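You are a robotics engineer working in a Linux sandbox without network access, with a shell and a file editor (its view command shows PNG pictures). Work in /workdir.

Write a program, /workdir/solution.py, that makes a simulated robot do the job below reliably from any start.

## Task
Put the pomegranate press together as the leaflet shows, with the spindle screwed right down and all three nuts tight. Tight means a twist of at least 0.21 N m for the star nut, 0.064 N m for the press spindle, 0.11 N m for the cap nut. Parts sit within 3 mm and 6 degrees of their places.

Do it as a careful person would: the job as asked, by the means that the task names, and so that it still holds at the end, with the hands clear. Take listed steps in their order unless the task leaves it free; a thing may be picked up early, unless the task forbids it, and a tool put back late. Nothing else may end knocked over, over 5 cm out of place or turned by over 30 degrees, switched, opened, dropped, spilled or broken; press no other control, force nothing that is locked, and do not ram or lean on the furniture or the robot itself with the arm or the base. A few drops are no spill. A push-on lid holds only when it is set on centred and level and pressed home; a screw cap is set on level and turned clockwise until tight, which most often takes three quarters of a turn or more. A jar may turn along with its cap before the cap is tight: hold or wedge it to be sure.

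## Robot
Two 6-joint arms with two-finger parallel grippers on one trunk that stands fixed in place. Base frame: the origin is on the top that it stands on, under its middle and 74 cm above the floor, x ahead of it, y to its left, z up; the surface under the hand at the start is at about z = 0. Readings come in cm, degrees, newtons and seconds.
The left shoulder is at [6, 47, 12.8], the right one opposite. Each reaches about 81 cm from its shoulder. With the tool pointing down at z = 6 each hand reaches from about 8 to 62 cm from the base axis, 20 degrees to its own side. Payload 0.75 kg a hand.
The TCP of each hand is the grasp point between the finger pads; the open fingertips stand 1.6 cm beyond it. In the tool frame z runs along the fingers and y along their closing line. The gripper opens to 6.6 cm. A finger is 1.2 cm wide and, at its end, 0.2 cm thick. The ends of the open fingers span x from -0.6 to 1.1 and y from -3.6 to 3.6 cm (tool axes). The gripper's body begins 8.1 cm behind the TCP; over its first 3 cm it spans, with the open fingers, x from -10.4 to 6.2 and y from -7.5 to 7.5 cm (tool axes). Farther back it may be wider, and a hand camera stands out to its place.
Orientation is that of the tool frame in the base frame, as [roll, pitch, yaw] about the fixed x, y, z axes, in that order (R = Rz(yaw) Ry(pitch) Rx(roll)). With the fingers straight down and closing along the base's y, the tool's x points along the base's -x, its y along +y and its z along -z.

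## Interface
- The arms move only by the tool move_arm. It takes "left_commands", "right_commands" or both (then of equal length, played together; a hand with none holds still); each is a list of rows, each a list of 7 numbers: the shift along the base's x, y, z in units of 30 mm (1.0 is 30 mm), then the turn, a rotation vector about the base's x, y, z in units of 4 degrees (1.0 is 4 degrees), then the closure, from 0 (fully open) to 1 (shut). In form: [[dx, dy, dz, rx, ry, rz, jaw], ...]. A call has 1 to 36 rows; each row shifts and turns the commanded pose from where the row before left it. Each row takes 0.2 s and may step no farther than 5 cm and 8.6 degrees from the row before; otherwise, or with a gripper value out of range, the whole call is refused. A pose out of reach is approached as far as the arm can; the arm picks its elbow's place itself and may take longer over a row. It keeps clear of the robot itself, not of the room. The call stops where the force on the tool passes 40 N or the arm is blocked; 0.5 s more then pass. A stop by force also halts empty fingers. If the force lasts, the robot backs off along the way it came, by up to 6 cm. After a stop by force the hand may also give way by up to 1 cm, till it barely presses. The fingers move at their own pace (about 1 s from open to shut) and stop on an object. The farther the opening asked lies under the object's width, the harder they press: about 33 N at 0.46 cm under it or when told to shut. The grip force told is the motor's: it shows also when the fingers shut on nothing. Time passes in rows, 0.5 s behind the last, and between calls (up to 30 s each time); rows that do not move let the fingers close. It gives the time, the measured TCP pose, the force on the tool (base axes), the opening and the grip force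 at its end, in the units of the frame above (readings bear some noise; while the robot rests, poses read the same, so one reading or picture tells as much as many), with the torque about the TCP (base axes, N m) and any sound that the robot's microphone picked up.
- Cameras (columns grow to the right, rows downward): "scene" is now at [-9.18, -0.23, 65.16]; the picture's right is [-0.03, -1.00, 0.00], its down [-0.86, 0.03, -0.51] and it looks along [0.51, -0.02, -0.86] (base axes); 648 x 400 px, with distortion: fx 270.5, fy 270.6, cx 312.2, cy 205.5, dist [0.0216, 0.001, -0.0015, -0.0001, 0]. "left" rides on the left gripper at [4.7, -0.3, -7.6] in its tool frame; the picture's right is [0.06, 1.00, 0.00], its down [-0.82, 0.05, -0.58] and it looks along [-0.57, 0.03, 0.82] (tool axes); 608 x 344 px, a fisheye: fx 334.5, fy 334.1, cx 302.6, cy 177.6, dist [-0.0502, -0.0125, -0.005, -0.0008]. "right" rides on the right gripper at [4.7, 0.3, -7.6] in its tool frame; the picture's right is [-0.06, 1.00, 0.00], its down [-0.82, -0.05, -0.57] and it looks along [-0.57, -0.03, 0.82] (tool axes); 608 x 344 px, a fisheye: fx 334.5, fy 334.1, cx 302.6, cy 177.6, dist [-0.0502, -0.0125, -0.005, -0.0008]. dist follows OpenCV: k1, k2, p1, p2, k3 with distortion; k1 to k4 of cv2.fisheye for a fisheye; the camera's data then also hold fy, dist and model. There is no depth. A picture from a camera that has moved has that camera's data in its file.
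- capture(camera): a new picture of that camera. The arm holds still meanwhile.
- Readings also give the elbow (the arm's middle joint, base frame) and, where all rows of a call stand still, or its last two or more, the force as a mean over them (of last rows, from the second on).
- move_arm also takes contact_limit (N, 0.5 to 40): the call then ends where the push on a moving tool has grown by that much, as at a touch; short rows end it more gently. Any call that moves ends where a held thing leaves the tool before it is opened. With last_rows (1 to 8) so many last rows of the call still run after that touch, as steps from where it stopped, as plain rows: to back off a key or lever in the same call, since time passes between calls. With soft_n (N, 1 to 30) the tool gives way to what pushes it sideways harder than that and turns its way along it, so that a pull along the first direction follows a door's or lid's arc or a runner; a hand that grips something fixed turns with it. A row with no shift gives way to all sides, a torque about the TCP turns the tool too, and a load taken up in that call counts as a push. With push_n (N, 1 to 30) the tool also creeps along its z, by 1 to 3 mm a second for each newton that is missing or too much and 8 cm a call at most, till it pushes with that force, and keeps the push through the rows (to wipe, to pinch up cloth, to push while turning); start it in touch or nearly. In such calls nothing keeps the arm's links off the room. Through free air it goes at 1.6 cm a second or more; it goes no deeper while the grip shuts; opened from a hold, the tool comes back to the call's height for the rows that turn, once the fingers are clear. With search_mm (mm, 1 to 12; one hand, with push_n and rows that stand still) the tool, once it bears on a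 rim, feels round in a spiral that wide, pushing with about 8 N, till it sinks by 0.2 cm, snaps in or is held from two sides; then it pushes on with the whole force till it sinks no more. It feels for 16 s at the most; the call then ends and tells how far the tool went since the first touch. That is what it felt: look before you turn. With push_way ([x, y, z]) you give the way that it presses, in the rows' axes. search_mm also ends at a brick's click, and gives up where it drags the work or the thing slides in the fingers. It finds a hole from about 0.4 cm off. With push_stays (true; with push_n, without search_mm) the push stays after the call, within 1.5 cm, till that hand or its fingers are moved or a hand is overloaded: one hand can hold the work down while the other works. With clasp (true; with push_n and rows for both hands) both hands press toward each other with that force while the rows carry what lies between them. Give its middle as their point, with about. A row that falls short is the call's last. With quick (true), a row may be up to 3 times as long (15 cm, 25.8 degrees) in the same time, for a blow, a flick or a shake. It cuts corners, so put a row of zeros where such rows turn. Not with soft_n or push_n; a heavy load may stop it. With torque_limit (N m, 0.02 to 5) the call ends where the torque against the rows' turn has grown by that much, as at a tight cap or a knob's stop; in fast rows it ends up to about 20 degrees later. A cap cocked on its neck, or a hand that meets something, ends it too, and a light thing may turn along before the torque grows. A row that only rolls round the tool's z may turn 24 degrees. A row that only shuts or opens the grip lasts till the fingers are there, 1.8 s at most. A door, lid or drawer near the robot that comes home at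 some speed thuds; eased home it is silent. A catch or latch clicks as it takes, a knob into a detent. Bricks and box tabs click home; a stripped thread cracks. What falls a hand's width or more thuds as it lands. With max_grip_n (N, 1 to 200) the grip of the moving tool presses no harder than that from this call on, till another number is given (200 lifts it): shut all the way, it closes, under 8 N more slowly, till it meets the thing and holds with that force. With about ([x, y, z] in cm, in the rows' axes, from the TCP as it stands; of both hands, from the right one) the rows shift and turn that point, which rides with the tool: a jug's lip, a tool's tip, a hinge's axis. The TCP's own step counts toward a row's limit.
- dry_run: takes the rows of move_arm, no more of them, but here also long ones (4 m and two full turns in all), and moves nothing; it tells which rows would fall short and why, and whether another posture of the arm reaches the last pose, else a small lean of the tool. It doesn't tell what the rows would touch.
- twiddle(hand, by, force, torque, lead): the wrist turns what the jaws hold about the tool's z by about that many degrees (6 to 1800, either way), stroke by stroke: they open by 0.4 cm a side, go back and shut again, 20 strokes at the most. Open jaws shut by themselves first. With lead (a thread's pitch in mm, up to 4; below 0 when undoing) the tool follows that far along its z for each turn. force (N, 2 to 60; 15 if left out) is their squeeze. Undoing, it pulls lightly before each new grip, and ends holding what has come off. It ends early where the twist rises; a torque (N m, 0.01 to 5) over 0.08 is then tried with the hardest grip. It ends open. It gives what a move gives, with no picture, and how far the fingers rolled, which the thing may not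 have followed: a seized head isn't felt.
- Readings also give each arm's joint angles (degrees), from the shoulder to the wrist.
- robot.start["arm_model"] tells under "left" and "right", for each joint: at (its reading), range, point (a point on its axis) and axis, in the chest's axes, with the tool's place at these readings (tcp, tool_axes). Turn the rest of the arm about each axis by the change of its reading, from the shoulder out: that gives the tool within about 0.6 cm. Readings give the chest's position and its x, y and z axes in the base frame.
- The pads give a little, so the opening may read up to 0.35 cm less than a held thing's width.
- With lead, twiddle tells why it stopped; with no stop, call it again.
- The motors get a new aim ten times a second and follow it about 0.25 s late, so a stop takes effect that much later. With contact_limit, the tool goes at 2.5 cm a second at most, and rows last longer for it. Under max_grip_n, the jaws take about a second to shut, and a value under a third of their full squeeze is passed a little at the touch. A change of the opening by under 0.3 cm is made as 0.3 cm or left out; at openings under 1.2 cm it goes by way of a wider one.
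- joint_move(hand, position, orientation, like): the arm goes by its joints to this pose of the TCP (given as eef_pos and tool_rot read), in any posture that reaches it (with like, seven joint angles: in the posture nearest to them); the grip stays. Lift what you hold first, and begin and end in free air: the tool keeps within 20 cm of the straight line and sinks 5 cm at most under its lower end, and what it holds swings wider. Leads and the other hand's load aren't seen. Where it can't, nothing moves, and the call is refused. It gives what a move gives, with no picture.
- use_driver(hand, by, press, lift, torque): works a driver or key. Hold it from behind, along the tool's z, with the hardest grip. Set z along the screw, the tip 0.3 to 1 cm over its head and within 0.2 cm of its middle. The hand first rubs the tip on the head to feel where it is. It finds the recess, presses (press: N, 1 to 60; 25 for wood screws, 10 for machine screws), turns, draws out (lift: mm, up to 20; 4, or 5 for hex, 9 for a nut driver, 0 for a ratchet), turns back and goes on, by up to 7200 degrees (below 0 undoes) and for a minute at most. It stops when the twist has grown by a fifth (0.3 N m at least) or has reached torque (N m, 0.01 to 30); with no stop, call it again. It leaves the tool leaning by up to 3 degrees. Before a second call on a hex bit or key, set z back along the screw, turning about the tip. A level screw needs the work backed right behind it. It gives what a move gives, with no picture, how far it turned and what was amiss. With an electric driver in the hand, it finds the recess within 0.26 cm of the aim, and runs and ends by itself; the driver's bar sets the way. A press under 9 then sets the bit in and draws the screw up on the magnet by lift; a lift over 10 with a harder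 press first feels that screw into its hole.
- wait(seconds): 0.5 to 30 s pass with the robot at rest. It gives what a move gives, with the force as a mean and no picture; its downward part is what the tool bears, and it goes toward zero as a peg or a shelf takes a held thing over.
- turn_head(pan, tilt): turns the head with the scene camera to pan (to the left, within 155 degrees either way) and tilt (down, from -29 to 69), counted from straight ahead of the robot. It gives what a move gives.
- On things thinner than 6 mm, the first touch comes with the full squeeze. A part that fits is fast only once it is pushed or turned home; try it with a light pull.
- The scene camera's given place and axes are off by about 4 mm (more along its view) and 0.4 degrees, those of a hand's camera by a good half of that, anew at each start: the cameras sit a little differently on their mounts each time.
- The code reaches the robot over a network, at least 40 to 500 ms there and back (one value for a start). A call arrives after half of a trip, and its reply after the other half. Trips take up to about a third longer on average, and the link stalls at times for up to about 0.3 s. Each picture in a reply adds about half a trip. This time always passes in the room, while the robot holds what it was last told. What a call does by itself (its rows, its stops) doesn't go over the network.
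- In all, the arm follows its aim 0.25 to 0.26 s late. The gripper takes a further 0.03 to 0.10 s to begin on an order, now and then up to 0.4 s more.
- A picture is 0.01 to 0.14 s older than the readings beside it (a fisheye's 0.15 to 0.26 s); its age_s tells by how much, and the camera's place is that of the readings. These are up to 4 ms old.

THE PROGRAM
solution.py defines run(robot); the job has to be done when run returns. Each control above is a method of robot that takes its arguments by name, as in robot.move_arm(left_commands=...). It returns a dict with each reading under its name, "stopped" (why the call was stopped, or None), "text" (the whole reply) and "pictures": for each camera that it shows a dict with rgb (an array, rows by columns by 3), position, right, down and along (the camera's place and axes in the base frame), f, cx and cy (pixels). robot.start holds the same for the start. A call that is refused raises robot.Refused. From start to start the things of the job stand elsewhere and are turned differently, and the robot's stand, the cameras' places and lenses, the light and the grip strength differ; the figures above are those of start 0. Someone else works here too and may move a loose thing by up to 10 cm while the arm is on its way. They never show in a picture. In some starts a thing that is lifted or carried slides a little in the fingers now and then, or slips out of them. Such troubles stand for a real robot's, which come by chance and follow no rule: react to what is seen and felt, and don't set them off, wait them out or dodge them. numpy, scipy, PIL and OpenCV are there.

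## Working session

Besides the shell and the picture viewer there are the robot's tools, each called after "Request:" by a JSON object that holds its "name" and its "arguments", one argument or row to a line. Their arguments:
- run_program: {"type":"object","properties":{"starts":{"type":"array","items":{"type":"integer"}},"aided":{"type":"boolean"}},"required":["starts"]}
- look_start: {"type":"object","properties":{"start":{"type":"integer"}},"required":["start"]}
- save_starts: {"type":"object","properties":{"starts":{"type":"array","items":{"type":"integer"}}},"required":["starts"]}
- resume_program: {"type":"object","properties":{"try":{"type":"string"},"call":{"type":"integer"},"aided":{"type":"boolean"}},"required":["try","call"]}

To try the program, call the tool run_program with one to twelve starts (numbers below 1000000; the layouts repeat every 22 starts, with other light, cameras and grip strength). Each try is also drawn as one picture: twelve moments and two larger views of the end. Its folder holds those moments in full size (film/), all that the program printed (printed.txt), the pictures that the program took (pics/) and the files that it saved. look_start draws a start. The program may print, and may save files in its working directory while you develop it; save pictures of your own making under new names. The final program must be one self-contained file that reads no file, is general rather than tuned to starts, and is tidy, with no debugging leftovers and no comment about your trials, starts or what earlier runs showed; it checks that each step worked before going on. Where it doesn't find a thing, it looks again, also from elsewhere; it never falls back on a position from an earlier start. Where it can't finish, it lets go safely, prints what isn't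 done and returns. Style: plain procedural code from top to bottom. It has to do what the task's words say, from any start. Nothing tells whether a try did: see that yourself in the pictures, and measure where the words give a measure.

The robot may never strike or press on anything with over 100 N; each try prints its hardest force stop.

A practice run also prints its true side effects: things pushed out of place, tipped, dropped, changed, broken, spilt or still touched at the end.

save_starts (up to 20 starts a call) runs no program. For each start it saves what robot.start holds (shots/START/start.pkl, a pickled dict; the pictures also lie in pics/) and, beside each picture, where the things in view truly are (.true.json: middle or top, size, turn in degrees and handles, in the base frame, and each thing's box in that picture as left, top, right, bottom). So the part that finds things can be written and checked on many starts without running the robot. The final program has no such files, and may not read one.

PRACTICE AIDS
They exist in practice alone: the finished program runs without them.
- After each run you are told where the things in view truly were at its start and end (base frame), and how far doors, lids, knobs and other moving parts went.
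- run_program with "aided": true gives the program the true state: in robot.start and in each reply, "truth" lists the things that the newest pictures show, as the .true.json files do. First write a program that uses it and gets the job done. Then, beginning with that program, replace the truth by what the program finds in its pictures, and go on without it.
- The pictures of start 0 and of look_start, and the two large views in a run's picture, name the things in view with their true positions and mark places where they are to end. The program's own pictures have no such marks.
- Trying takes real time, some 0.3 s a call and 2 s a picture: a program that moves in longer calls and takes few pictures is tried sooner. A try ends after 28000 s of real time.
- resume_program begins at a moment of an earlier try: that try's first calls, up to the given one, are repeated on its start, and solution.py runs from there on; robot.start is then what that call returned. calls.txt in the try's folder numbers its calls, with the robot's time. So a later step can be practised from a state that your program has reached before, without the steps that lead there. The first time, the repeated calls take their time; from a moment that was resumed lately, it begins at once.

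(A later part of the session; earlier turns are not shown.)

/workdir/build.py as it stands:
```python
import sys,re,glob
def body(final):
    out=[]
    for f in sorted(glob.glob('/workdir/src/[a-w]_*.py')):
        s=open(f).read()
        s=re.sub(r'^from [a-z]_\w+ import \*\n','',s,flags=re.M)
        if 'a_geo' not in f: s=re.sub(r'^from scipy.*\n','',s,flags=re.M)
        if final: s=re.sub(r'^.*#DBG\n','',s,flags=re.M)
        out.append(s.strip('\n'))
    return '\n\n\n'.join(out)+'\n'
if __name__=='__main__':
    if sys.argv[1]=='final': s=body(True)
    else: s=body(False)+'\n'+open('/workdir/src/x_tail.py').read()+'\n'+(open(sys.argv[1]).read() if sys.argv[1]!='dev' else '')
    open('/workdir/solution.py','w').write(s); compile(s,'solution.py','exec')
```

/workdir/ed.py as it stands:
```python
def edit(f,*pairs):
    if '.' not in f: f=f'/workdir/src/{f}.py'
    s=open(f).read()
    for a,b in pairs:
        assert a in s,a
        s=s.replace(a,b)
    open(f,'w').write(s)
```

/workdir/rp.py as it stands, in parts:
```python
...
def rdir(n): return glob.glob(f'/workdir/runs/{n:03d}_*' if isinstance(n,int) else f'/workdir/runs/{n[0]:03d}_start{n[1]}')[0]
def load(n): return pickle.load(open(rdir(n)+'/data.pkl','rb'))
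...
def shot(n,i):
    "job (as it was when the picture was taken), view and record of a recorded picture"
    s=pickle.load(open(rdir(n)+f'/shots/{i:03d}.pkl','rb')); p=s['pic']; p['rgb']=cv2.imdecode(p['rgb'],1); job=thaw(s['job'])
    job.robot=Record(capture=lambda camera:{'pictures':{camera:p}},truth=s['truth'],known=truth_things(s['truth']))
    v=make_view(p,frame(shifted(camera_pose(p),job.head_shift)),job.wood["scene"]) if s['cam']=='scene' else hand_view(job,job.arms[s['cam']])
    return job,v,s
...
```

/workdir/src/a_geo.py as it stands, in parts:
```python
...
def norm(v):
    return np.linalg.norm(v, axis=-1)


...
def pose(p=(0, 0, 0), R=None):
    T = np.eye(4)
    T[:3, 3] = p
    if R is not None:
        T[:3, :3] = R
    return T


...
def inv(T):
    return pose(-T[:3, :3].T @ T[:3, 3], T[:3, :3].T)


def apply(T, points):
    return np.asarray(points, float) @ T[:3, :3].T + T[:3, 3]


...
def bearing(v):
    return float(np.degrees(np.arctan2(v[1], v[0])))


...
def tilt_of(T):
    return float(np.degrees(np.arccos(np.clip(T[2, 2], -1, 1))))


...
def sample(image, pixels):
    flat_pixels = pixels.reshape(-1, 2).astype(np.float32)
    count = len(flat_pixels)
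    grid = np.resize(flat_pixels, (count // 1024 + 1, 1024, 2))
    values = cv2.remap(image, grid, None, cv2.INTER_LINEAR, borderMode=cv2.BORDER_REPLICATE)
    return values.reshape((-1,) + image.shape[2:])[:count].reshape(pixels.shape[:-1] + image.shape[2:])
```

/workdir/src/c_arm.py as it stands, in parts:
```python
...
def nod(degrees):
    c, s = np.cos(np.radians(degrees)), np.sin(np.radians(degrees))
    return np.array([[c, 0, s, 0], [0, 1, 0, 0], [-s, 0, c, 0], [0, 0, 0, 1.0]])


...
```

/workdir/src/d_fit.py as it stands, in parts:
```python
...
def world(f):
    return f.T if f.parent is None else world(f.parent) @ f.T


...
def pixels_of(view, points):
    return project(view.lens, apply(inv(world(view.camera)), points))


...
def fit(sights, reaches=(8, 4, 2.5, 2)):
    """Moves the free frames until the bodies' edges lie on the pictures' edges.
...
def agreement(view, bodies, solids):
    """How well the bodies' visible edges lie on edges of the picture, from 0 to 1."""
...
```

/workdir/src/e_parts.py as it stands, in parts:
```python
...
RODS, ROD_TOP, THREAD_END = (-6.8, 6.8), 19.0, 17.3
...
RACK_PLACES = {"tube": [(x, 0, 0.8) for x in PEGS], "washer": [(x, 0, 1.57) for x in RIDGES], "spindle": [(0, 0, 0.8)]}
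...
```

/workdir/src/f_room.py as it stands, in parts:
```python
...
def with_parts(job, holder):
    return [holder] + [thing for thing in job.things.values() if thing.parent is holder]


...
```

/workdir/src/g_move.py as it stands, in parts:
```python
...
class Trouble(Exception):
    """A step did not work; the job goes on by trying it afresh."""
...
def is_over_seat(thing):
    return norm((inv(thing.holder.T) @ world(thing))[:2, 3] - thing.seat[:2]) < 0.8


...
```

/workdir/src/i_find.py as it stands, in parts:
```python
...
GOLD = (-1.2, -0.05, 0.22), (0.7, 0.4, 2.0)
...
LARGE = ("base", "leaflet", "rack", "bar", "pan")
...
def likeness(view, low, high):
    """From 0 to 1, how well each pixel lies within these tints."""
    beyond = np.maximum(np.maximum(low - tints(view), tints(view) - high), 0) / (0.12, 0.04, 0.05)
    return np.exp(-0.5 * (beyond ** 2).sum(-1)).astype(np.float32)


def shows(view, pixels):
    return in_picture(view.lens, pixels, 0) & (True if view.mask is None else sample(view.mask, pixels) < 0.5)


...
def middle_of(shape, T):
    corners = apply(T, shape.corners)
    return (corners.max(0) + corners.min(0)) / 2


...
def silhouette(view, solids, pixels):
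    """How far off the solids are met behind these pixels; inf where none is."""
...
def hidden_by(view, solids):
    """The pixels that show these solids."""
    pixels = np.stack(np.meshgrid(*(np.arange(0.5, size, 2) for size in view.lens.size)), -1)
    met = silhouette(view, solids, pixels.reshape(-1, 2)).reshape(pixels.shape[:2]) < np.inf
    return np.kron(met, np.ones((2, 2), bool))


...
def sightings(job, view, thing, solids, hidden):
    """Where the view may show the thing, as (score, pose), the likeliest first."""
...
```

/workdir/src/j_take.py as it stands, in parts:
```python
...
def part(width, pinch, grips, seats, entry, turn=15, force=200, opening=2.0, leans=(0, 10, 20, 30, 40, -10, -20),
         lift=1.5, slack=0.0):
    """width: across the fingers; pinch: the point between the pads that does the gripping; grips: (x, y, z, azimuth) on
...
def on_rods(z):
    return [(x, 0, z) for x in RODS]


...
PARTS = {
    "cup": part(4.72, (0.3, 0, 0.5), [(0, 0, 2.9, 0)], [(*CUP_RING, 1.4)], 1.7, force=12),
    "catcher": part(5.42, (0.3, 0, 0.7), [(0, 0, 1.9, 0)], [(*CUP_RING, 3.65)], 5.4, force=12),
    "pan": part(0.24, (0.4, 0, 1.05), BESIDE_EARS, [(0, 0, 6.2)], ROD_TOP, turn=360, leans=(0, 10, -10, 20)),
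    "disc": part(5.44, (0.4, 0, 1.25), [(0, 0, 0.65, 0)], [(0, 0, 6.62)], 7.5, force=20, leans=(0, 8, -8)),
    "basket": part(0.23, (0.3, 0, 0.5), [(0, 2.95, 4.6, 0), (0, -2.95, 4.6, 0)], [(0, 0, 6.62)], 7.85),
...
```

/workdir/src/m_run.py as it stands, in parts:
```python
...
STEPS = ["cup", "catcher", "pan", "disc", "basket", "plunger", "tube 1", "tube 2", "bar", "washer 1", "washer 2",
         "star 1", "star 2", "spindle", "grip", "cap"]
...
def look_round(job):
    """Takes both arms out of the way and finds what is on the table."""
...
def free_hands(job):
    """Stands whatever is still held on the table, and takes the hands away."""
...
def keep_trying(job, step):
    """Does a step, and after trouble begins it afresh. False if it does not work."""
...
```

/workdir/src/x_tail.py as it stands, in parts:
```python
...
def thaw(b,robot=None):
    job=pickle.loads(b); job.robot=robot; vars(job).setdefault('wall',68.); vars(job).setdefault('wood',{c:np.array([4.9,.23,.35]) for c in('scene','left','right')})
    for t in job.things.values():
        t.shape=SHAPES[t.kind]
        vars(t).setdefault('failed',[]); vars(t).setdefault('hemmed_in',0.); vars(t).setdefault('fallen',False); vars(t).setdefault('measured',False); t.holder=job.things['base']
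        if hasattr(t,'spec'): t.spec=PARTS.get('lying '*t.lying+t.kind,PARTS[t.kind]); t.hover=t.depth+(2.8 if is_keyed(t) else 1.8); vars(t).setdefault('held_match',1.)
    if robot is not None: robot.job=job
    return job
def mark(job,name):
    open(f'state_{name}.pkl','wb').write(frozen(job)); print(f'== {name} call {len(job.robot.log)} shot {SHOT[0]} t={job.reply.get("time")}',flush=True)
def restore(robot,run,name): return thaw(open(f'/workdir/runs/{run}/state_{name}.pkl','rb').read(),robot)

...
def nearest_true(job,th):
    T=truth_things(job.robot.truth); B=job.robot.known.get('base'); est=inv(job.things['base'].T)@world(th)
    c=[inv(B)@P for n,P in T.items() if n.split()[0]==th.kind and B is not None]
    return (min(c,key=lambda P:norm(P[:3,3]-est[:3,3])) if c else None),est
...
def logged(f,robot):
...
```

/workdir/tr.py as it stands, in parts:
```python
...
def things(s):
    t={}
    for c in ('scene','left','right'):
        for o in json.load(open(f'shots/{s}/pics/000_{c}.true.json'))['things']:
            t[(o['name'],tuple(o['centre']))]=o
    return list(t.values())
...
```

```bash
cd /workdir; cat src/h_look.py; sed -n 150,175p src/e_parts.py; cat src/x_tail.py
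```

```text
from g_move import *
from scipy.optimize import least_squares
# ---------------------------------------------------------------- measuring with the hand cameras

FINGER_OUTLINE = np.array([(-3.3, 0.88, -7.2), (-0.1, 0, 1.66), (0.9, 0, 1.7), (0.85, 0.25, 1.62), (1.76, 2.15, -2.85),
                           (2.54, 2.0, -4.29), (2.54, 2.6, -4.29), (3.2, 3.0, -5.6), (2.0, 5.0, -8.1), (0, 3, -9.5)])
FINGER_EDGES = [((1.0, -0.009, 1.699), (-0.133, -0.02, 1.686), 6), ((-0.133, -0.02, 1.686), (-2.572, 0.661, -5), 24),
                ((0.881, 0.323, 1.5), (1.682, 2.027, -2.5), 20), ((2.559, 1.6, -4.332), (2.559, 2.2, -4.332), 4)]


def finger_shape(sign):
    shape = new_shape()
    for a, b, count in FINGER_EDGES:
        add_line(shape, np.multiply(a, (1, sign, 1)), np.multiply(b, (1, sign, 1)), count)
    return shape


def finger_mask(lens, mount, gap):
    mask = np.zeros(lens.size[::-1], np.uint8)
    outline = np.linspace(FINGER_OUTLINE, np.roll(FINGER_OUTLINE, -1, 0), 8, endpoint=False, axis=1).reshape(-1, 3)
    for sign in (-1, 1):
        pixels = project(lens, apply(inv(mount), (outline + (0, gap / 2, 0)) * (1, sign, 1)))
        cv2.fillPoly(mask, [np.round(pixels * 8).astype(np.int32)], 1, shift=3)
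    return cv2.dilate(mask, np.ones((5, 5), np.uint8)).astype(np.float32)


def hand_view(job, arm):
    picture = job.robot.capture(camera=arm.side)["pictures"][arm.side]
    view = make_view(picture, frame(hand_pose(arm) @ arm.mount), job.wood[arm.side])
    view.mask = finger_mask(view.lens, arm.mount, arm.gap)
    return view


def looking_at(arm, point, distance, azimuth, lean=0.0, bank=0.0):
    """The tool pose that shows the point between the fingers."""
    T = tool_pose((0, 0, 0), azimuth, lean) @ pose(R=rot((bank, 0, 0)))
    return shifted(T, point - apply(T @ arm.mount, (0, 0, distance)))


def bring_camera(job, arm, point, distance, like, lean_cost=0.25):
    """Travels to a free pose, turned much like the given one, from which the hand's camera shows the point."""
    room, across = surroundings(job, arm), unit(np.cross(point - SHOULDER[arm.side], UP))
    changes = itertools.product((0, -30, 30, -70, 70, -120, 120, 180), (0, 12, -12, 25, -25, 40), (0, 3, 7, 12))
    for turn, lean, farther in sorted(changes, key=lambda change: np.abs(change) @ (0.1, lean_cost, 0.7)):
        T = pose(R=rot(across * lean)) @ spin(turn) @ like
        T = shifted(T, point - apply(T @ arm.mount, (0, -1.5, distance + farther)))
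        looks_down = tilt_of(T @ arm.mount) > 115
        if looks_down and within_limits(motor_angles(arm, T), 2) and clearance(room, T, 2) > 2 and plan(arm, room, T):
            return travel(job, arm, T)
    raise Trouble("the camera can't be brought over a place")


def calibrate_mount(job, arm):
    """Finds where the camera really sits from the edges of the fingers at several openings."""
    camera = frame(arm.mount, (0.2, 0.2, 0.3, 0.17, 0.17, 0.17))
    sights = []
    for gap in (3.0, 4.8, FULL_GAP):
        set_gap(job, arm, gap)
        relax(job, arm)
        view = make_view(job.robot.capture(camera=arm.side)["pictures"][arm.side], camera)
        fingers = [frame(pose((0, sign * arm.gap / 2, 0)), shape=finger_shape(sign)) for sign in (-1, 1)]
        sights.append((view, fingers, []))
    fit(sights, (25, 14, 8, 4, 2))
    arm.mount = camera.T


def shift_scores(view, edges, reach):
    """For each shift of the edges in the picture, how well they then lie on edges that run the same way."""
    if not hasattr(view, "slopes"):
        clear = 1 if view.mask is None else 1 - view.mask[..., None]
        soft = 10 * view.light ** (0.5 / GAMMA)
        view.slopes = [cv2.Sobel(soft, -1, dx, 1 - dx) / 8 * clear for dx in (1, 0)]
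    gx, gy = (cv2.copyMakeBorder(g, *[reach] * 4, cv2.BORDER_CONSTANT) for g in view.slopes)
    some = slice(None, None, len(edges.pixels) // 130 + 1)
    scores = []
    for (x, y), (a, b) in zip(np.round(edges.pixels[some]).astype(int), edges.normals[some]):
        X, Y = (g[y:y + 2 * reach + 1, x:x + 2 * reach + 1] for g in (gx, gy))
        strength = np.maximum(norm(X * a + Y * b) - norm(X * b - Y * a), 0)
        scores.append(strength / (strength + 6))
    return blurred(np.mean(scores, 0), 1.2)


def search(view, body, bodies, solids, radius, turns=(0,)):
    """Moves the frame that carries the bodies to where their edges match best, and refines it. Gives the match."""
    start, camera = body.T, world(view.camera)
    guesses = []
    for turn in turns:
        body.T = start @ spin(turn)
        found = [visible_edges(view, other, bodies + solids) for other in bodies]
        edges = Record(pixels=np.vstack([e.pixels for e in found]), normals=np.vstack([e.normals for e in found]))
        if len(edges.pixels) < 10:
            continue
        middle = np.vstack([apply(world(e.body), e.points) for e in found]).mean(0)
        reach = int(min(radius * view.lens.f[0] / norm(middle - camera[:3, 3]), 60)) + 2
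        scores = shift_scores(view, edges, reach)
        rows, columns = np.nonzero(scores == cv2.dilate(scores, np.ones((5, 5))))
        for k in np.argsort(-scores[rows, columns])[:3]:
            pixel = pixels_of(view, middle) + (columns[k] - reach, rows[k] - reach)
            ray, sight = camera[:3, :3] @ pixel_rays(view.lens, pixel)[0], middle - camera[:3, 3]
            shift = ray * (sight[2] / ray[2] if unit(sight)[2] < -0.5 else norm(sight)) - sight
            above = np.eye(4) if body.parent is None else world(body.parent)
            guesses.append((scores[rows[k], columns[k]], inv(above) @ shifted(world(body), shift)))
    guesses.sort(key=lambda guess: -guess[0])
    best = 0.0, start, None
    for score, T in guesses[:4]:
        if score > 0.7 * guesses[0][0]:
            body.T = T
            fit([(view, bodies, solids)], (6, 3, 2))
            best = max(best, (agreement(view, bodies, solids), body.T, body.covariance), key=lambda found: found[0])
    _, body.T, body.covariance = best
    return best[0]


def best_of(choices):
    return max(choices, key=lambda choice: choice[0], default=(-9, None))


def solve_errors(arm, mark, first, sightings):
    """Finds joint offsets and gains, and a place of the mark, that explain the sightings. Gives their misfits."""

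    def misfits(x):
        arm.errors, mark.T = x[:12], first @ flat(x[12], x[13], 0, x[14])
        return np.array([weight @ as_six(inv(true_pose(arm, q) @ seen) @ mark.T) for q, seen, weight in sightings])

    spread = np.r_[2.5, 0.7, 0.7, 2.5, 2.5, 4, np.full(6, 0.8), 0.8, 0.8, 3]
    x = least_squares(lambda x: np.r_[misfits(x).ravel(), x / spread], np.zeros(15), loss="soft_l1", f_scale=1.5).x
    return norm(misfits(x))


def calibrate_arm(job, arm, mark, count):
    """Looks at a thing from well spread postures to learn how the tool's true pose differs from the read one."""
    set_gap(job, arm, FULL_GAP)
    room = surroundings(job, arm)
    large = mark.kind == "base"
    centre = apply(mark.T, (0, -2, 4) if large else (0, 0, 1))
    toward = bearing(centre - SHOULDER[arm.side])
    looks = itertools.product((26, 32) if large else (21, 26), range(-120, 121, 30), (-10, 10, 30, 45), (-12, 12))
    poses = [looking_at(arm, centre, distance, toward + azimuth, lean, bank) for distance, azimuth, lean, bank in looks]
    poses = [(motor_angles(arm, T), T) for T in poses]
    poses = [(q, T) for q, T in poses if within_limits(q, 4) and abs(q[3]) < 50 and clearance(room, T, 3) > 4]
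    sightings, visited, first = [], [arm.q], mark.T
    for _ in range(2 * count):
        if not poses or len(sightings) >= count:
            break
        spread = [min(norm((q - v) * (2, 2, 1, 2, 1, 0.5)) for v in visited) for q, _ in poses]
        q, T = poses.pop(int(np.argmax(spread)))
        try:
            travel(job, arm, T)
        except Trouble:
            continue
        visited.append(q)
        view = hand_view(job, arm)
        mark.T = flat(*mark.T[:2, 3], 0, yaw_of(mark.T))
        seen = frame(mark.T, (2, 2, 1, 3, 3, 6), shape=mark.shape)
        carried = [frame(thing.T, parent=seen, shape=thing.shape) for thing in with_parts(job, mark)[1:]]
        early = len(sightings) < 2
        if search(view, seen, [seen] + carried, [], 4.5 if early else 2, range(-12, 13, 4) if early else (-2, 2)) > 0.3:
            doubt = 2 * seen.covariance + np.diag(np.square([0.1, 0.1, 0.1, 0.25, 0.25, 0.35]))
            sightings.append((arm.q, inv(arm.hand.T) @ seen.T, np.linalg.cholesky(np.linalg.inv(doubt)).T))
            misfits = solve_errors(arm, mark, first, sightings)
    if len(sightings) < 3 or np.median(misfits) > 5:
        raise Trouble(f"the {mark.kind} was not seen well enough to calibrate the {arm.side} arm")
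    arm.calibrated = True
    print('  calibrated', arm.side, misfits, arm.errors)  #DBG
    "cup": turned([(0, 0), (2.39, 0), (2.39, 4), (2.13, 4), (2.08, 0.38), (0, 0.38)],
                  [(2.39, 4, 48), (2.13, 4, 48), (2.39, 0.05, 48), (2.03, 0.38, 32)], [(2.39, 0.3, 2.39, 3.7, 8)]),
    "catcher": turned([(0, 0), (1.7, 0), (1.9, 1.8), (2.71, 1.8), (2.71, 2), (1.82, 2), (1.52, 0.28), (0, 0.28)],
                      [(2.71, 2, 48), (1.82, 2, 48), (1.52, 0.28, 32)]),
    "pan": pan_shape(),
    "disc": turned([(0, 0), (2.72, 0), (2.72, 1.0), (2.6, 1.2), (0, 1.2)],
                   [(2.72, 1.1, 64), (0.31, 1.2, 20), (2.7, 0, 32)]),
    "basket": turned([(3.095, 0), (3.095, 5.5), (2.865, 5.5), (2.865, 0)],
                     [(3.095, 5.5, 64), (2.865, 5.5, 64), (3.095, 0, 48), (2.865, 0, 48)],
                     [(3.095, 0.3, 3.095, 5.2, 12)]),
    "plunger": turned([(0, 0), (2.72, 0), (2.72, 0.45), (0.8, 0.45), (0.8, 5.7), (0.72, 5.8), (0, 5.8)],
                      [(2.72, 0, 48), (2.72, 0.45, 48), (0.72, 5.8, 32)], [(0.8, 0.45, 0.8, 5.7, 12)]),
    "tube": turned([(0.8, 0), (0.8, 9.1), (0.47, 9.1)], [(0.8, 9.1, 28), (0.47, 9.1, 18), (0.8, 0, 20)],
                   [(0.8, 0, 0.8, 9.1, 20)]),
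    "bar": bar_shape(),
    "washer": turned([(0.44, 0), (0.8, 0), (0.8, 0.18), (0.44, 0.18)],
                     [(0.8, 0.18, 28), (0.44, 0.18, 18), (0.8, 0, 28)]),
    "star": star_shape(),
    "spindle": spindle_shape(),
    "grip": grip_shape(),
    "cap": turned([(1.1, 0), (1.1, 1.3), (0.6, 1.65), (0, 1.8)],
                  [(1.1, 0, 32), (1.1, 1.3, 32)], [(1.1, 0, 1.1, 1.3, 4)]),
}
ROUND = ("cup", "catcher", "disc", "basket", "plunger", "tube", "washer", "cap")
SHAPES["plunger"].posts = [(0, 0, 2.75, 0.5), (0, 0, 0.8, 5.8)]
PLUNGER_TOP = turned([(0.72, 5.8), (0, 5.8)], [(0.72, 5.8, 48)])
import pickle, os, sys, time, numpy as np
np.set_printoptions(precision=2,suppress=True,linewidth=250)
np.set_printoptions(legacy='1.25')
NAMES={'press base':'base','juice cup':'cup','seed catcher':'catcher','juice pan':'pan','drain disc':'disc','press basket':'basket','press plunger':'plunger','spacer tube':'tube','crossbar':'bar','washer':'washer','star nut':'star','press spindle':'spindle','hand grip':'grip','cap nut':'cap'}
def truth_pose(o):
    k=NAMES[o['name']]; c=np.array(o['centre']); T=flat(*c,o['yaw'])@pose(R=rot((o['tilt'],0,0)))
    return T@pose((0,{'base':3.4,'pan':1.58}.get(k,0),-o['size'][2]/2))
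def truth_things(truth):
    out={}
    for o in truth or []:
        if o['name'] in NAMES:
            k=NAMES[o['name']]; n=k
            if k in('tube','washer','star'): n=k+(' 2' if k+' 1' in out else ' 1')
            out[n]=truth_pose(o)
    return out
class Spy:
    "records calls and pictures"
    def __init__(s,robot): s.r=robot; s.start=robot.start; s.Refused=robot.Refused; s.log=[]; s.n=0; s.last=robot.start; s.truth=robot.start.get('truth'); s.known=truth_things(s.truth); s.job=None; os.makedirs('shots',exist_ok=True)
    def __getattr__(s,name):
        def call(**kw):
            if s.last.get('time',0)>CAP[0]: raise SystemError('dev time cap')
            r=getattr(s.r,name)(**kw)
            if 'time' in r and 'left_eef_pos' in r: s.last=r
            for c,p in (r.get('pictures') or {}).items():
                s.truth=r.get('truth'); s.known.update(truth_things(s.truth)); p=dict(p); p['rgb']=cv2.imencode('.jpg',p['rgb'],[1,97,cv2.IMWRITE_JPEG_SAMPLING_FACTOR,0x111111])[1]
                pickle.dump(dict(cam=c,pic=p,truth=r.get('truth'),call=len(s.log)+1,job=frozen(s.job),state={k:v for k,v in s.last.items() if k not in('pictures','text','truth')}),open(f'shots/{s.n:03d}.pkl','wb')); s.n+=1; SHOT[0]=s.n-1
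            s.log.append((name,kw,{k:v for k,v in r.items() if k not in('pictures','truth')}))
            extra=[l for l in r.get('text','').split('\n') if any(w in l for w in ('sound','heard','thud','crack','click'))] if name!='capture' else []
            if (r.get('stopped') and 'torque_limit' not in kw) or extra: print('  !!',len(s.log),name,r.get('stopped'),extra)
            return r
        return call
    def save(s,**extra): pickle.dump(dict(log=s.log,**extra),open('data.pkl','wb'))
SHOT=[0]; CAP=[3100]
def debug_trouble(job,th=None):
    if th is None: return
    B=job.robot.known.get('base'); n=len(job.robot.log); open(f'state_t{n}.pkl','wb').write(frozen(job))
    print('  ? call',n,'shot',SHOT[0],'t',job.reply.get('time'),'est',world(th)[:3,3],[(P[:3,3].round(1).tolist(),round(tilt_of(P))) for m,P in job.robot.known.items() if m.split()[0]==th.kind])
def frozen(job):
    if job is None: return None
    r,rep=job.robot,job.reply; job.robot=None; job.reply={k:v for k,v in rep.items() if k not in('pictures','truth')}
    for t in job.things.values(): t.shape=None
    b=pickle.dumps(job); job.robot,job.reply=r,rep
    for t in job.things.values(): t.shape=SHAPES[t.kind]
    return b
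def thaw(b,robot=None):
    job=pickle.loads(b); job.robot=robot; vars(job).setdefault('wall',68.); vars(job).setdefault('wood',{c:np.array([4.9,.23,.35]) for c in('scene','left','right')})
    for t in job.things.values():
        t.shape=SHAPES[t.kind]
        vars(t).setdefault('failed',[]); vars(t).setdefault('hemmed_in',0.); vars(t).setdefault('fallen',False); vars(t).setdefault('measured',False); t.holder=job.things['base']
        if hasattr(t,'spec'): t.spec=PARTS.get('lying '*t.lying+t.kind,PARTS[t.kind]); t.hover=t.depth+(2.8 if is_keyed(t) else 1.8); vars(t).setdefault('held_match',1.)
    if robot is not None: robot.job=job
    return job
def mark(job,name):
    open(f'state_{name}.pkl','wb').write(frozen(job)); print(f'== {name} call {len(job.robot.log)} shot {SHOT[0]} t={job.reply.get("time")}',flush=True)
def restore(robot,run,name): return thaw(open(f'/workdir/runs/{run}/state_{name}.pkl','rb').read(),robot)

_search=search
def draw(view,bodies,solids,tag):
    if not view.lens.fisheye: return
    im=cv2.resize((255*(view.rgb[:,:,::-1]/255.)**.75).astype(np.uint8),None,fx=1.5,fy=1.5,interpolation=cv2.INTER_CUBIC) if not hasattr(view,'im') else view.im
    for b in bodies:
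        e=visible_edges(view,b,list(bodies)+list(solids))
        if not len(e.index): continue
        find_edges(e,2); w=edge_errors(e,1.0)[2]
        for p,ww in zip(e.pixels,w): cv2.circle(im,tuple(np.round(((p+.5)*1.5-.5)*16).astype(int)),16,(0,255,0) if ww>.15 else (255,0,255),-1,cv2.LINE_AA,4)
    if not hasattr(view,'im'): view.no=SHOT[0]; view.tag=''
    view.im=im; view.tag+=tag+' '; o=im[::-1,::-1].copy(); cv2.putText(o,f'{view.no} {view.tag}',(4,16),0,.6,(0,255,255),1)
    os.makedirs('fits',exist_ok=True); cv2.imwrite(f'fits/{view.no:03d}.jpg',o,[1,85])
def search(view,body,bodies,solids,*a,**k):
    m=_search(view,body,bodies,solids,*a,**k); draw(view,bodies,solids,f"{getattr(bodies[0],'name','')} {m:.2f}"); return m
def nearest_true(job,th):
    T=truth_things(job.robot.truth); B=job.robot.known.get('base'); est=inv(job.things['base'].T)@world(th)
    c=[inv(B)@P for n,P in T.items() if n.split()[0]==th.kind and B is not None]
    return (min(c,key=lambda P:norm(P[:3,3]-est[:3,3])) if c else None),est
def truly(job,th):
    P,est=nearest_true(job,th); B=job.robot.known.get('base')
    return '' if P is None else f'| true {P[:3,3]} tilt {tilt_of(P):.0f} yaw {yaw_of(P):.0f} base {as_six(B)[[0,1,5]].round(1)}'
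def debug_truth(job,arm):
    th=arm.load; P,est=nearest_true(job,th)
    if P is not None:
        mid=(0,0,th.shape.corners[:,2].max()/2)
        print('  est-true (mid)',apply(est,mid)-apply(P,mid),'tilt',round(tilt_of(est),1),round(tilt_of(P),1),'yaw',round(wrap(2*(yaw_of(est)-yaw_of(P)))/2,1) if is_keyed(th) else '')
_new_job=new_job; _run=run
def new_job(robot):
    job=_new_job(robot)
    if isinstance(robot,Spy): robot.job=job
    return job
def logged(f,robot):
    "runs f with prints going to log.txt; only a digest is printed"
    import io,contextlib,traceback
    robot=Spy(robot)
    with open('log.txt','w',buffering=1) as out, contextlib.redirect_stdout(out):
        try: f(robot)
        except Exception: print('CRASH',traceback.format_exc()[-900:])
    robot.save(); L=open('log.txt').read().split('\n'); last=[l for l in L if l.startswith('==')][-1:]
    print(last,[l[:70] for l in L if l.startswith(('Trouble','CRASH','Not','The'))][:8])
def run(robot): logged(_run,robot)
```

```bash
cd /workdir; cp -r src old/src_055; cat > ed1.py <<'EOF'
from ed import edit
edit('i_find',
('''TIPS_TO = {"cup": 90, "catcher": 56, "basket": 90, "plunger": 110, "star": 42, "cap": 90}''',
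 '''TIPS_TO = {"cup": 90, "catcher": 56, "basket": 90, "plunger": 110, "washer": 90, "star": 42, "cap": 90}'''))
edit('j_take',
('''    "lying tube": part(''','''    "lying washer": part(1.6, (0.45, 0, 1.3), [(0, 0, 0.1, 0)], on_rods(17.5), ROD_TOP, opening=1.2, leans=()),
    "lying tube": part('''),
('''def set_goal(thing):
    """Chooses how the part is to be held and where it goes, by how it stands now."""
    thing.lying = tilt_of(world(thing)) > 45 or thing.kind == "spindle"
    state = "lying " if thing.lying else "" if thing.racked else "loose "
    thing.spec = PARTS.get(state + thing.kind, PARTS[thing.kind])
''','''def hold_at(thing, T):
    """How the part is to be held when it is taken from this pose."""
    state = "lying " if tilt_of(T) > 45 else "" if thing.racked and T[2, 3] > 0.5 else "loose "
    return PARTS.get(state + thing.kind, PARTS[thing.kind])


def set_goal(thing):
    """Chooses how the part is to be held and where it goes, by how it stands now."""
    thing.lying = tilt_of(world(thing)) > 45 or thing.kind == "spindle"
    thing.spec = hold_at(thing, world(thing))
'''),
('''    spec, choices = thing.spec, []
    for rank, lean in enumerate(spec.leans):''','''    spec, choices = hold_at(thing, place), []
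    for rank, lean in enumerate(spec.leans):'''),
('''    if thing.kind == "washer" and radius > 1:
''','''    if thing.kind == "washer" and radius > 1 and not thing.lying:
'''))
edit('m_run',
('''    """Looks for a part that has not been seen yet, or was not where it had been."""''',
 '''    """Looks for a part that has not been seen yet, or was not where it had been. If in vain, it may have tipped."""'''),
('''        thing.not_at.clear()
        raise Trouble(f"the {thing.name} is not to be found")''','''        thing.not_at.clear()
        thing.fallen = thing.kind != "spindle" and not thing.fallen
        raise Trouble(f"the {thing.name} is not to be found")'''))
EOF
PYTHONPATH=/workdir python ed1.py; ls runs/055_start417/state_t*; cat > q62.py <<'EOF'
exec(open('rp.py').read())
import time
for i in range(143,172):
    job,v,s=shot((55,417),i); th=job.things['washer 2']; th.fallen=True; th.not_at=[]
    solids=[o for o in job.things.values() if o.seen and o is not th]
    t=time.time(); S=sightings(job,v,th,solids,hidden_by(v,solids))
    print(i,s['cam'],world(v.camera)[:3,3].round(),[t_['centre'] for t_ in s['truth'] if t_['name']=='washer'],[(round(a,2),middle_of(th.shape,T).round(1),round(tilt_of(T))) for a,T in S[:2]],round(time.time()-t,1))
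EOF
python q62.py
```

```text
runs/055_start417/state_t425.pkl
runs/055_start417/state_t437.pkl
runs/055_start417/state_t508.pkl
runs/055_start417/state_t579.pkl
runs/055_start417/state_t649.pkl
runs/055_start417/state_t718.pkl
runs/055_start417/state_t788.pkl
runs/055_start417/state_t857.pkl
runs/055_start417/state_t926.pkl
runs/055_start417/state_t996.pkl
runs/055_start417/state_tube 1.pkl
runs/055_start417/state_tube 2.pkl
143 scene [-8.  0. 66.] [] [(0.03, array([19.9,  4.8,  0.1]), 0), (0.0, array([ 42.7, -44. ,   1.7]), 0)] 1.3
144 scene [-8.  0. 66.] [] [(0.02, array([39. , 38.2,  0. ]), 0), (0.02, array([42.6, 38.2,  0.1]), 1)] 1.2
145 right [ 17. -25.  26.] [[19.3, 4.6, 0.7]] [(0.11, array([18.2,  5.1,  0.8]), 91), (0.02, array([ 39.9, -44.2,   1.5]), 1)] 1.0
146 right [ 14. -26.  24.] [[19.3, 4.6, 0.7]] [(0.14, array([18.4,  4.6,  0.7]), 90), (0.01, array([ 41.3, -38.6,   1.1]), 0)] 1.4
147 right [ 14. -32.  26.] [[19.3, 4.6, 0.7]] [(0.04, array([ 39.3, -49.7,   1. ]), 1), (0.03, array([ 38.9, -39.4,   0.8]), 0)] 0.9
148 right [ 26. -22.  32.] [[35.9, -19.7, 17.7]] [(0.01, array([ 40. , -44.1,   1.6]), 0), (0.01, array([ 42. , -34. ,   0.8]), 0)] 1.0
149 right [ 27. -30.  26.] [[35.9, -19.7, 17.7]] [(0.03, array([ 39.9, -44.5,   1.6]), 0), (0.0, array([ 40. , -48.5,   1.6]), 0)] 0.7
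150 right [ 16. -10.  26.] [[19.3, 4.6, 0.7]] [(0.09, array([18.3,  4.7,  0.8]), 91), (0.0, array([ 41.2, -44.9,   0.1]), 0)] 0.6
151 right [  5. -22.  26.] [[19.3, 4.6, 0.7]] [(0.17, array([18.4,  4.5,  0.7]), 90), (0.02, array([ 38.9, -27.6,   0.2]), 10)] 1.0
152 right [  5. -34.  26.] [[19.3, 4.6, 0.7]] [(0.03, array([ 38.2, -32.2,   0.8]), 0), (0.03, array([ 38.8, -40.4,   0.8]), 0)] 1.8
153 right [28. -9. 26.] [[35.9, -19.7, 17.7]] [(0.0, array([ 41.2, -44.9,   0.1]), 0), (0.0, array([ 41.2, -49.5,   0.1]), 0)] 0.4
154 right [ 17. -38.  27.] [] [(0.08, array([ 19.1, -44. ,   0.4]), 22), (0.0, array([ 42.8, -39.3,   0.1]), 0)] 0.7
155 right [  5. -21.  20.] [[19.3, 4.6, 0.7]] [(0.18, array([18.5,  4.6,  0.6]), 90), (0.0, array([37.6, 39.5, -0.6]), 3)] 0.9
156 right [ 26. -39.  26.] [] [(0.01, array([ 38.9, -44.4,   1.7]), 1), (0.0, array([ 41.2, -49.5,   0.1]), 0)] 0.5
157 right [ 40. -19.  26.] [[35.9, -19.7, 17.7], [19.3, 4.6, 0.7]] [(0.1, array([18.4,  4.6,  0.8]), 90), (0.01, array([ 41.2, -29.7,   0.8]), 90)] 0.7
158 right [  5. -54.  30.] [] [(0.03, array([ 18.8, -43.5,   1.8]), 0), (0.03, array([ 39.1, -49.9,   1.4]), 0)] 1.2
159 right [ 40. -29.  26.] [[35.9, -19.7, 17.7]] [(0.02, array([ 40.1, -44.5,   1.6]), 0), (0.0, array([ 41.3, -48.4,   1.6]), 1)] 0.7
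160 right [15. -4. 24.] [[19.3, 4.6, 0.7]] [(0.15, array([18.5,  4.5,  0.8]), 90), (0.0, array([21.9, 33.3, -0.3]), 0)] 0.7
161 right [27. -3. 23.] [[19.3, 4.6, 0.7]] [(0.14, array([18.5,  4.5,  0.7]), 89), (0.0, array([ 41.2, -44.9,   0.1]), 0)] 0.5
162 right [ 37. -12.  23.] [[19.3, 4.6, 0.7]] [(0.08, array([17.9,  4.5,  0.1]), 0), (0.0, array([ 41.2, -44.9,   0.1]), 0)] 0.5
163 right [  9. -46.  33.] [[19.3, 4.6, 0.7]] [(0.18, array([ 18.4, -43.6,   1.8]), 0), (0.04, array([ 38.8, -46.6,   0.6]), 90)] 0.8
164 right [  5. -17.  16.] [] [(0.0, array([20.1, 41.2,  0. ]), 1), (0.0, array([20.8, 36.8, -0.6]), 3)] 0.8
165 right [ 39. -38.  26.] [] [(0.0, array([ 40.2, -49.1,   1.7]), 0), (0.0, array([ 40. , -44.5,   1.6]), 0)] 0.7
166 right [ 26. -47.  26.] [] [(0.01, array([ 39.1, -49.7,   1.6]), 0), (0.01, array([ 39. , -45.5,   1.6]), 0)] 0.7
167 right [  7. -39.  33.] [] [(0.23, array([ 18.2, -42.7,   1.9]), 0), (0.0, array([ 44.1, -43. ,   1. ]), 90)] 0.8
168 right [35. -6. 20.] [[19.3, 4.6, 0.7]] [(0.0, array([ 41.2, -44.9,   0.1]), 0), (0.0, array([ 41.2, -49.5,   0.1]), 0)] 0.3
169 left [15. 26. 26.] [[19.3, 4.6, 0.7]] [(0.0, array([39.3, 38.1, -0.1]), 1), (0.0, array([39.2, 42.6, -0.1]), 0)] 0.9
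170 right [ 44. -23.  20.] [] [(0.0, array([ 41.2, -44.9,   0.1]), 0), (0.0, array([ 41.2, -49.5,   0.1]), 0)] 0.3
171 right [ 48. -30.  24.] [] [(0.0, array([ 41.2, -44.9,   0.1]), 0), (0.0, array([ 41.2, -49.5,   0.1]), 0)] 0.3
```

```bash
cd /workdir; cat > ed1.py <<'EOF'
from ed import edit
edit('i_find',
('''            home = rack if thing.kind in RACK_PLACES else job.things["base"]
            far = norm(T[:3, 3] - home.T[:3, 3]) / 65 * (home.seen and thing.kind not in LARGE)
''','''            homes = [job.things["base"]] * (thing.fallen or not racked) + [rack] * bool(racked)
            far = min(norm(T[:3, 3] - home.T[:3, 3]) / 65 * home.seen for home in homes) * (thing.kind not in LARGE)
'''))
EOF
PYTHONPATH=/workdir python ed1.py; sed -i 's/range(143,172)/(145,146,150,151,160,161)/' q62.py; python q62.py
cat > e17.py <<'EOF'
def exp(robot):
    job=restore(robot,'055_start417','t508'); job.reply=robot.start
    job.things['washer 2'].fallen=True
    free_hands(job); look_round(job)
    while not job.things['washer 2'].done:
        if not keep_trying(job,fit_next_part): break
        mark(job,[n for n in STEPS if job.things[n].done][-1])
def run(robot): logged(exp,robot)
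EOF
python build.py e17.py; sed -n 505,510p runs/055_start417/calls.txt | cut -c1-150
```

```text
145 right [ 17. -25.  26.] [[19.3, 4.6, 0.7]] [(0.18, array([18.2,  5.1,  0.8]), 91), (0.02, array([ 39.9, -44.2,   1.5]), 1)] 1.0
146 right [ 14. -26.  24.] [[19.3, 4.6, 0.7]] [(0.22, array([18.4,  4.6,  0.7]), 90), (0.01, array([ 41.3, -38.6,   1.1]), 0)] 1.3
150 right [ 16. -10.  26.] [[19.3, 4.6, 0.7]] [(0.15, array([18.3,  4.7,  0.8]), 91), (0.0, array([ 41.2, -44.9,   0.1]), 0)] 0.7
151 right [  5. -22.  26.] [[19.3, 4.6, 0.7]] [(0.27, array([18.4,  4.5,  0.7]), 90), (0.02, array([ 38.9, -27.6,   0.2]), 10)] 0.9
160 right [15. -4. 24.] [[19.3, 4.6, 0.7]] [(0.24, array([18.5,  4.5,  0.8]), 90), (0.0, array([21.9, 33.3, -0.3]), 0)] 0.7
161 right [27. -3. 23.] [[19.3, 4.6, 0.7]] [(0.23, array([18.5,  4.5,  0.7]), 89), (0.0, array([ 41.2, -44.9,   0.1]), 0)] 0.6
505 1173.3 s move_arm
506 1173.4 s capture
507 1177.3 s move_arm
508 1177.4 s capture
509 1181.8 s move_arm
510 1182.9 s turn_head
```

Request:
{"name": "resume_program", "arguments": {
  "try": "055_start417",
  "call": 508,
  "aided": true
}}

```text
start 417: the program ran to its end; ended at 1378 s after 76 calls; force stops 0; side effects: none; picture: runs/056_start417/film.png
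truly, at the start (base frame, cm): press base middle [29.5, -15.7, 9.5], turned 174.0 degrees; juice cup middle [4.8, -28.5, 2.0], turned -121.0 degrees; seed catcher middle [48.9, -25.1, 1.0], turned 90.0 degrees; juice pan middle [34.3, 6.0, 0.8], turned -178.0 degrees; drain disc middle [25.8, 23.7, 0.6], turned -145.0 degrees; press basket middle [17.7, 0.1, 2.8], turned -67.0 degrees; press plunger middle [11.4, 16.6, 2.9], turned 91.0 degrees; spacer tube middle [41.5, -29.5, 5.3], turned -90.0 degrees; spacer tube middle [41.5, -34.5, 5.3], turned -90.0 degrees; crossbar middle [14.8, -18.8, 0.9], turned 97.0 degrees; washer middle [41.4, -45.3, 1.7], turned -90.0 degrees; washer middle [41.4, -49.9, 1.7], turned -90.0 degrees; hand grip middle [20.3, -36.8, 0.6], turned 120.0 degrees; star nut middle [33.2, -29.5, 0.9], turned 95.0 degrees; star nut middle [32.2, -39.9, 0.9], turned -88.0 degrees; press spindle middle [49.2, -46.8, 1.3], turned 93.0 degrees
truly, at the end (base frame, cm): press base middle [29.5, -15.7, 9.5], turned 174.0 degrees; juice cup middle [30.0, -10.6, 3.4], turned -138.0 degrees; seed catcher middle [30.1, -10.6, 4.7], turned 177.0 degrees; juice pan middle [29.3, -17.4, 7.0], turned 174.0 degrees; press basket middle [29.1, -19.0, 9.4], turned 114.0 degrees; press plunger middle [29.1, -19.0, 10.7], turned 60.0 degrees; spacer tube middle [35.8, -19.7, 11.2], turned -68.0 degrees; spacer tube middle [22.3, -18.3, 11.2], turned -81.0 degrees; crossbar middle [29.1, -19.0, 16.7], turned -5.0 degrees; washer middle [35.9, -19.7, 17.7], turned 32.0 degrees; washer middle [22.3, -18.4, 17.7], turned 43.0 degrees; hand grip middle [20.3, -36.8, 0.6], turned 120.0 degrees; star nut middle [33.2, -29.5, 0.9], turned 95.0 degrees; star nut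 middle [32.2, -39.9, 0.9], turned -88.0 degrees; press spindle middle [49.2, -46.8, 1.3], turned 93.0 degrees; cap nut middle [18.5, -43.7, 0.9], turned -71.0 degrees
['== washer 2 call 76 shot 18 t=1377.4'] []
```

```bash
cd /workdir; cat runs/056_start417/log.txt | cut -c1-200; cat > q63.py <<'EOF'
exec(open('rp.py').read())
import re
_best=best_of
def shots_after_down(run,start):
    out=[]
    for f in sorted(glob.glob(rdir((run,start))+'/shots/*.pkl')):
        s=pickle.load(open(f,'rb'))
        if s['cam']!='right' or s['job'] is None: continue
        job=thaw(s['job']); th=job.arms['right'].load
        if th is not None and th.kind=='washer':
            T=inv(th.holder.T)@world(th)
            if is_over_seat(th) and T[2,3]<19.0: out.append(int(f[-7:-4]))
    return out
for run,start in eval(sys.argv[1]):
  for i in shots_after_down(run,start):
    job,v,s=shot((run,start),i); arm=job.arms['right']; th=arm.load; hold=th.parent; st=hold.T
    solids=with_parts(job,th.holder); P,_=nearest_true(job,th); row=[]
    spread=np.array((0.12,0.08,0.2,1,3,20))
    for sw in range(-60,61,15):
        best=(0,0)
        for reaches,lee in (((2,2),.15),((6,3,2),.5)):
            hold.prior,hold.T,hold.sigma=st@nod(sw),st@nod(sw),spread*lee
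            fit([(v,[th],solids)],reaches); m=agreement(v,[th],solids)
            # gold overlap
            c=pixels_of(v,apply(world(th),th.shape.corners)); lo,hi=c.min(0)-8,c.max(0)+8
            grid=np.stack(np.meshgrid(np.arange(lo[0],hi[0]),np.arange(lo[1],hi[1])),-1).reshape(-1,2)
            own=silhouette(v,[th],grid); oth=silhouette(v,solids,grid); ins=(own<np.inf)&(own<=oth); ok=shows(v,grid)
            g=sample(likeness(v,*GOLD),grid)
            iou=(g*ins*ok).sum()/max((np.maximum(g,ins)*ok).sum(),1)
            best=max(best,(m,iou))
        row.append(f'{best[0]:.2f}/{best[1]:.2f}')
    print(run,start,i,'true',None if P is None else (round(tilt_of(P)),round(P[2,3],1)),'start',round(bearing(st[[2,0],2])) if 0 else '',' '.join(row))
EOF
python q63.py '[(47,405),(47,410),(55,605),(43,304),(38,238),(55,417),(55,412)]'
```

```text
  survey {'star 1': 0.46, 'star 2': 0.45, 'washer 2': 0.34, 'cap': 0.59, 'grip': 0.68} ['washer 2']
  survey {'star 1': 0.47, 'star 2': 0.46, 'washer 2': 0.34, 'cap': 0.58, 'grip': 0.67} ['washer 2']
  sweep ['washer 2'] {}
  sweep ['washer 2'] {'washer 2': 0.23}
  survey {'star 1': 0.47, 'star 2': 0.44, 'washer 2': 0.34, 'cap': 0.58, 'grip': 0.66} []
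  examined 0.33 [18.5   4.57  0.54] 89 [(0.33, 89), (0.32, 89), (0.15, 1), (0.32, 90), (0.32, 90), (0.15, 0)]
  grasp -9
  handover left 2.47 (1.6, array([11.5, -1.5]))
  look 0.43 0.71 [ 1.07 -0.52  0.32] 0
  look 0.44 0.68 [0.06 0.01 0.05] 1
  look 0.49 0.66 [0.02 0.02 0.02] -2
  at grasp [-0.   -0.07  0.03] [-0.06  0.03 -0.07  0.58 -0.2  -0.  ]
  gap 1.4 20.1
   held 0.34 40 [-0.    0.01 -0.02 -0.   -0.25 -0.15]
  look 0.31 0.82 [-0.65  0.44 -0.02] 0
  look 0.28 0.64 [-0.14 -0.1  -0.02] 0
  look 0.21 0.01 [ 0.01  0.01 -0.02] 0
  at grasp [-0.07 -0.07 -0.  ] [ 0.05 -0.08  0.03 -0.21 -0.19  0.17]
  gap 1.4 19.6
   held 0.3 14 [ 0.03  0.01 -0.01 -0.    0.03 -0.09]
  line up 0.48 [  0.42   0.01   1.31  -0.14 179.85   0.  ]
   held 0.34 14 [ 0.02 -0.   -0.03  0.    0.05 -0.41]
  est-true (mid) [-0.05 -0.    0.05] tilt 0.2 179.0 yaw 
   down 0.8 0.13 0.85 [-0.05 -0.02] [-0.7, -1.5, 0.5]
   held 0.26 40 [  0.02  -0.01   0.04   0.01 -20.1   -0.09]
   threaded 0.26 [-0.59 -0.59] 20.6 | true [ 6.78  0.02 18.5 ] tilt 177 yaw -131 base [ 29.1 -19.1 174. ]
   down 0.3 0 0.39 [-0.01  0.06] [5.2, 6.2, 2.0]
   held 0.3 40 [-0.03 -0.01 -0.62 -0.    0.09 -0.17]
   threaded 0.3 [-1.65 -1.65] 19.8 | true [ 6.88  0.04 18.  ] tilt 179 yaw -131 base [ 29.1 -19.1 174. ]
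  seated 0.41@-0.06 0.36@0.04 0.25@0.27 [0.07 0.05] | true [ 6.88  0.04 17.8 ] tilt 180 yaw -131 base [ 29.1 -19.1 174. ]
== washer 2 call 76 shot 18 t=1377.4
47 405 104 true (5, 18.3) start  0.09/0.00 0.15/0.00 0.23/0.01 0.20/0.01 0.19/0.01 0.16/0.01 0.09/0.01 0.11/0.00 0.14/0.00
47 405 113 true (2, 18.3) start  0.06/0.28 0.09/0.38 0.16/0.45 0.23/0.47 0.29/0.48 0.20/0.31 0.19/0.27 0.15/0.31 0.12/0.21
47 405 114 true (1, 17.7) start  0.04/0.20 0.03/0.25 0.05/0.33 0.19/0.36 0.19/0.37 0.20/0.34 0.16/0.30 0.09/0.32 0.12/0.18
47 405 121 true (2, 18.3) start  0.15/0.30 0.26/0.31 0.28/0.30 0.23/0.31 0.23/0.36 0.23/0.38 0.16/0.25 0.09/0.12 0.08/0.10
47 405 130 true (3, 18.3) start  0.03/0.31 0.03/0.42 0.09/0.77 0.21/0.81 0.26/0.84 0.16/0.67 0.13/0.60 0.13/0.46 0.13/0.22
47 405 131 true (1, 17.6) start  0.09/0.11 0.06/0.18 0.05/0.43 0.21/0.69 0.19/0.73 0.18/0.74 0.17/0.80 0.09/0.64 0.06/0.23
47 410 100 true (2, 18.2) start  0.10/0.00 0.06/0.00 0.05/0.00 0.07/0.00 0.13/0.01 0.14/0.01 0.15/0.01 0.15/0.00 0.08/0.00
47 410 103 true (2, 18.2) start  0.11/0.00 0.07/0.00 0.08/0.01 0.11/0.01 0.18/0.02 0.15/0.02 0.08/0.02 0.16/0.00 0.12/0.00
47 410 104 true (0, 18.2) start  0.11/0.00 0.05/0.00 0.09/0.00 0.11/0.00 0.19/0.01 0.15/0.01 0.09/0.02 0.12/0.01 0.09/0.01
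47 410 111 true (2, 18.4) start  0.13/0.44 0.14/0.45 0.15/0.46 0.22/0.49 0.20/0.55 0.16/0.62 0.12/0.47 0.17/0.22 0.13/0.14
47 410 112 true (0, 17.9) start  0.16/0.20 0.16/0.37 0.09/0.45 0.19/0.49 0.21/0.57 0.19/0.65 0.07/0.33 0.10/0.16 0.14/0.07
55 605 120 true (1, 18.5) start  0.05/0.18 0.06/0.38 0.06/0.35 0.17/0.44 0.22/0.46 0.09/0.38 0.11/0.20 0.17/0.09 0.11/0.08
55 605 121 true (1, 18.2) start  0.07/0.20 0.03/0.29 0.06/0.33 0.11/0.41 0.17/0.43 0.15/0.38 0.09/0.20 0.13/0.08 0.13/0.07
55 605 128 true (2, 18.3) start  0.16/0.55 0.26/0.53 0.22/0.52 0.23/0.56 0.20/0.65 0.15/0.63 0.16/0.50 0.12/0.22 0.14/0.15
55 605 137 true (2, 18.1) start  0.15/0.26 0.11/0.32 0.16/0.46 0.22/0.53 0.24/0.57 0.14/0.54 0.14/0.47 0.15/0.39 0.11/0.30
55 605 138 true (0, 17.6) start  0.04/0.30 0.07/0.40 0.26/0.56 0.26/0.59 0.30/0.57 0.20/0.51 0.17/0.49 0.13/0.39 0.11/0.23
43 304 111 true (1, 17.9) start  0.11/0.06 0.10/0.05 0.11/0.05 0.08/0.05 0.12/0.05 0.11/0.03 0.09/0.03 0.10/0.02 0.09/0.00
43 304 112 true (0, 17.9) start  0.10/0.11 0.10/0.09 0.06/0.10 0.10/0.10 0.17/0.10 0.09/0.08 0.11/0.03 0.10/0.00 0.07/0.01
43 304 119 true (2, 18.2) start  0.22/0.17 0.23/0.14 0.20/0.16 0.19/0.17 0.21/0.23 0.16/0.19 0.17/0.16 0.16/0.15 0.08/0.00
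43 304 128 true (32, 18.7) start  0.07/0.16 0.08/0.19 0.11/0.22 0.10/0.25 0.11/0.34 0.13/0.47 0.19/0.65 0.15/0.65 0.11/0.48
43 304 131 true (3, 18.1) start  0.15/0.29 0.20/0.32 0.19/0.38 0.15/0.49 0.20/0.52 0.27/0.69 0.18/0.56 0.16/0.30 0.18/0.40
43 304 132 true (6, 17.8) start  0.19/0.43 0.20/0.42 0.22/0.44 0.27/0.53 0.34/0.57 0.19/0.52 0.08/0.24 0.13/0.42 0.22/0.42
38 238 104 true (26, 18.6) start  0.15/0.56 0.07/0.50 0.07/0.48 0.05/0.46 0.10/0.47 0.15/0.56 0.13/0.48 0.10/0.58 0.08/0.45
38 238 113 true (13, 18.4) start  0.18/0.38 0.14/0.51 0.38/0.69 0.43/0.74 0.28/0.80 0.23/0.62 0.23/0.68 0.15/0.59 0.13/0.31
38 238 114 true (11, 17.9) start  0.05/0.16 0.03/0.16 0.03/0.29 0.38/0.59 0.44/0.66 0.26/0.68 0.25/0.69 0.20/0.67 0.16/0.50
38 238 121 true (2, 18.3) start  0.20/0.51 0.19/0.49 0.24/0.45 0.25/0.50 0.32/0.52 0.18/0.44 0.18/0.34 0.14/0.26 0.11/0.14
38 238 122 true (0, 17.9) start  0.17/0.34 0.16/0.46 0.27/0.49 0.24/0.52 0.25/0.55 0.19/0.55 0.15/0.45 0.13/0.26 0.09/0.13
55 417 99 true (2, 18.3) start  0.07/0.44 0.17/0.55 0.15/0.48 0.18/0.55 0.28/0.63 0.21/0.56 0.13/0.36 0.20/0.17 0.10/0.10
55 417 100 true (1, 18.2) start  0.14/0.42 0.11/0.41 0.12/0.43 0.17/0.46 0.23/0.55 0.19/0.64 0.11/0.37 0.15/0.18 0.06/0.18
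55 417 107 true (90, 19.2) start  0.13/0.00 0.08/0.00 0.08/0.00 0.11/0.00 0.18/0.00 0.16/0.00 0.23/0.00 0.21/0.00 0.28/0.00
55 412 110 true (1, 18.2) start  0.11/0.18 0.11/0.19 0.09/0.22 0.14/0.24 0.15/0.27 0.17/0.31 0.15/0.21 0.10/0.08 0.14/0.02
55 412 113 true (0, 18.4) start  0.09/0.07 0.16/0.09 0.12/0.11 0.16/0.13 0.21/0.13 0.14/0.16 0.12/0.14 0.14/0.01 0.11/0.00
55 412 114 true (1, 18.1) start  0.09/0.27 0.12/0.34 0.12/0.36 0.18/0.37 0.19/0.40 0.18/0.45 0.14/0.16 0.14/0.03 0.12/0.01
55 412 121 true (3, 18.4) start  0.17/0.62 0.18/0.54 0.22/0.48 0.26/0.47 0.30/0.51 0.20/0.40 0.14/0.27 0.14/0.23 0.07/0.14
55 412 122 true (0, 18.1) start  0.17/0.55 0.18/0.46 0.12/0.42 0.15/0.43 0.22/0.42 0.20/0.39 0.12/0.36 0.15/0.29 0.08/0.20
```

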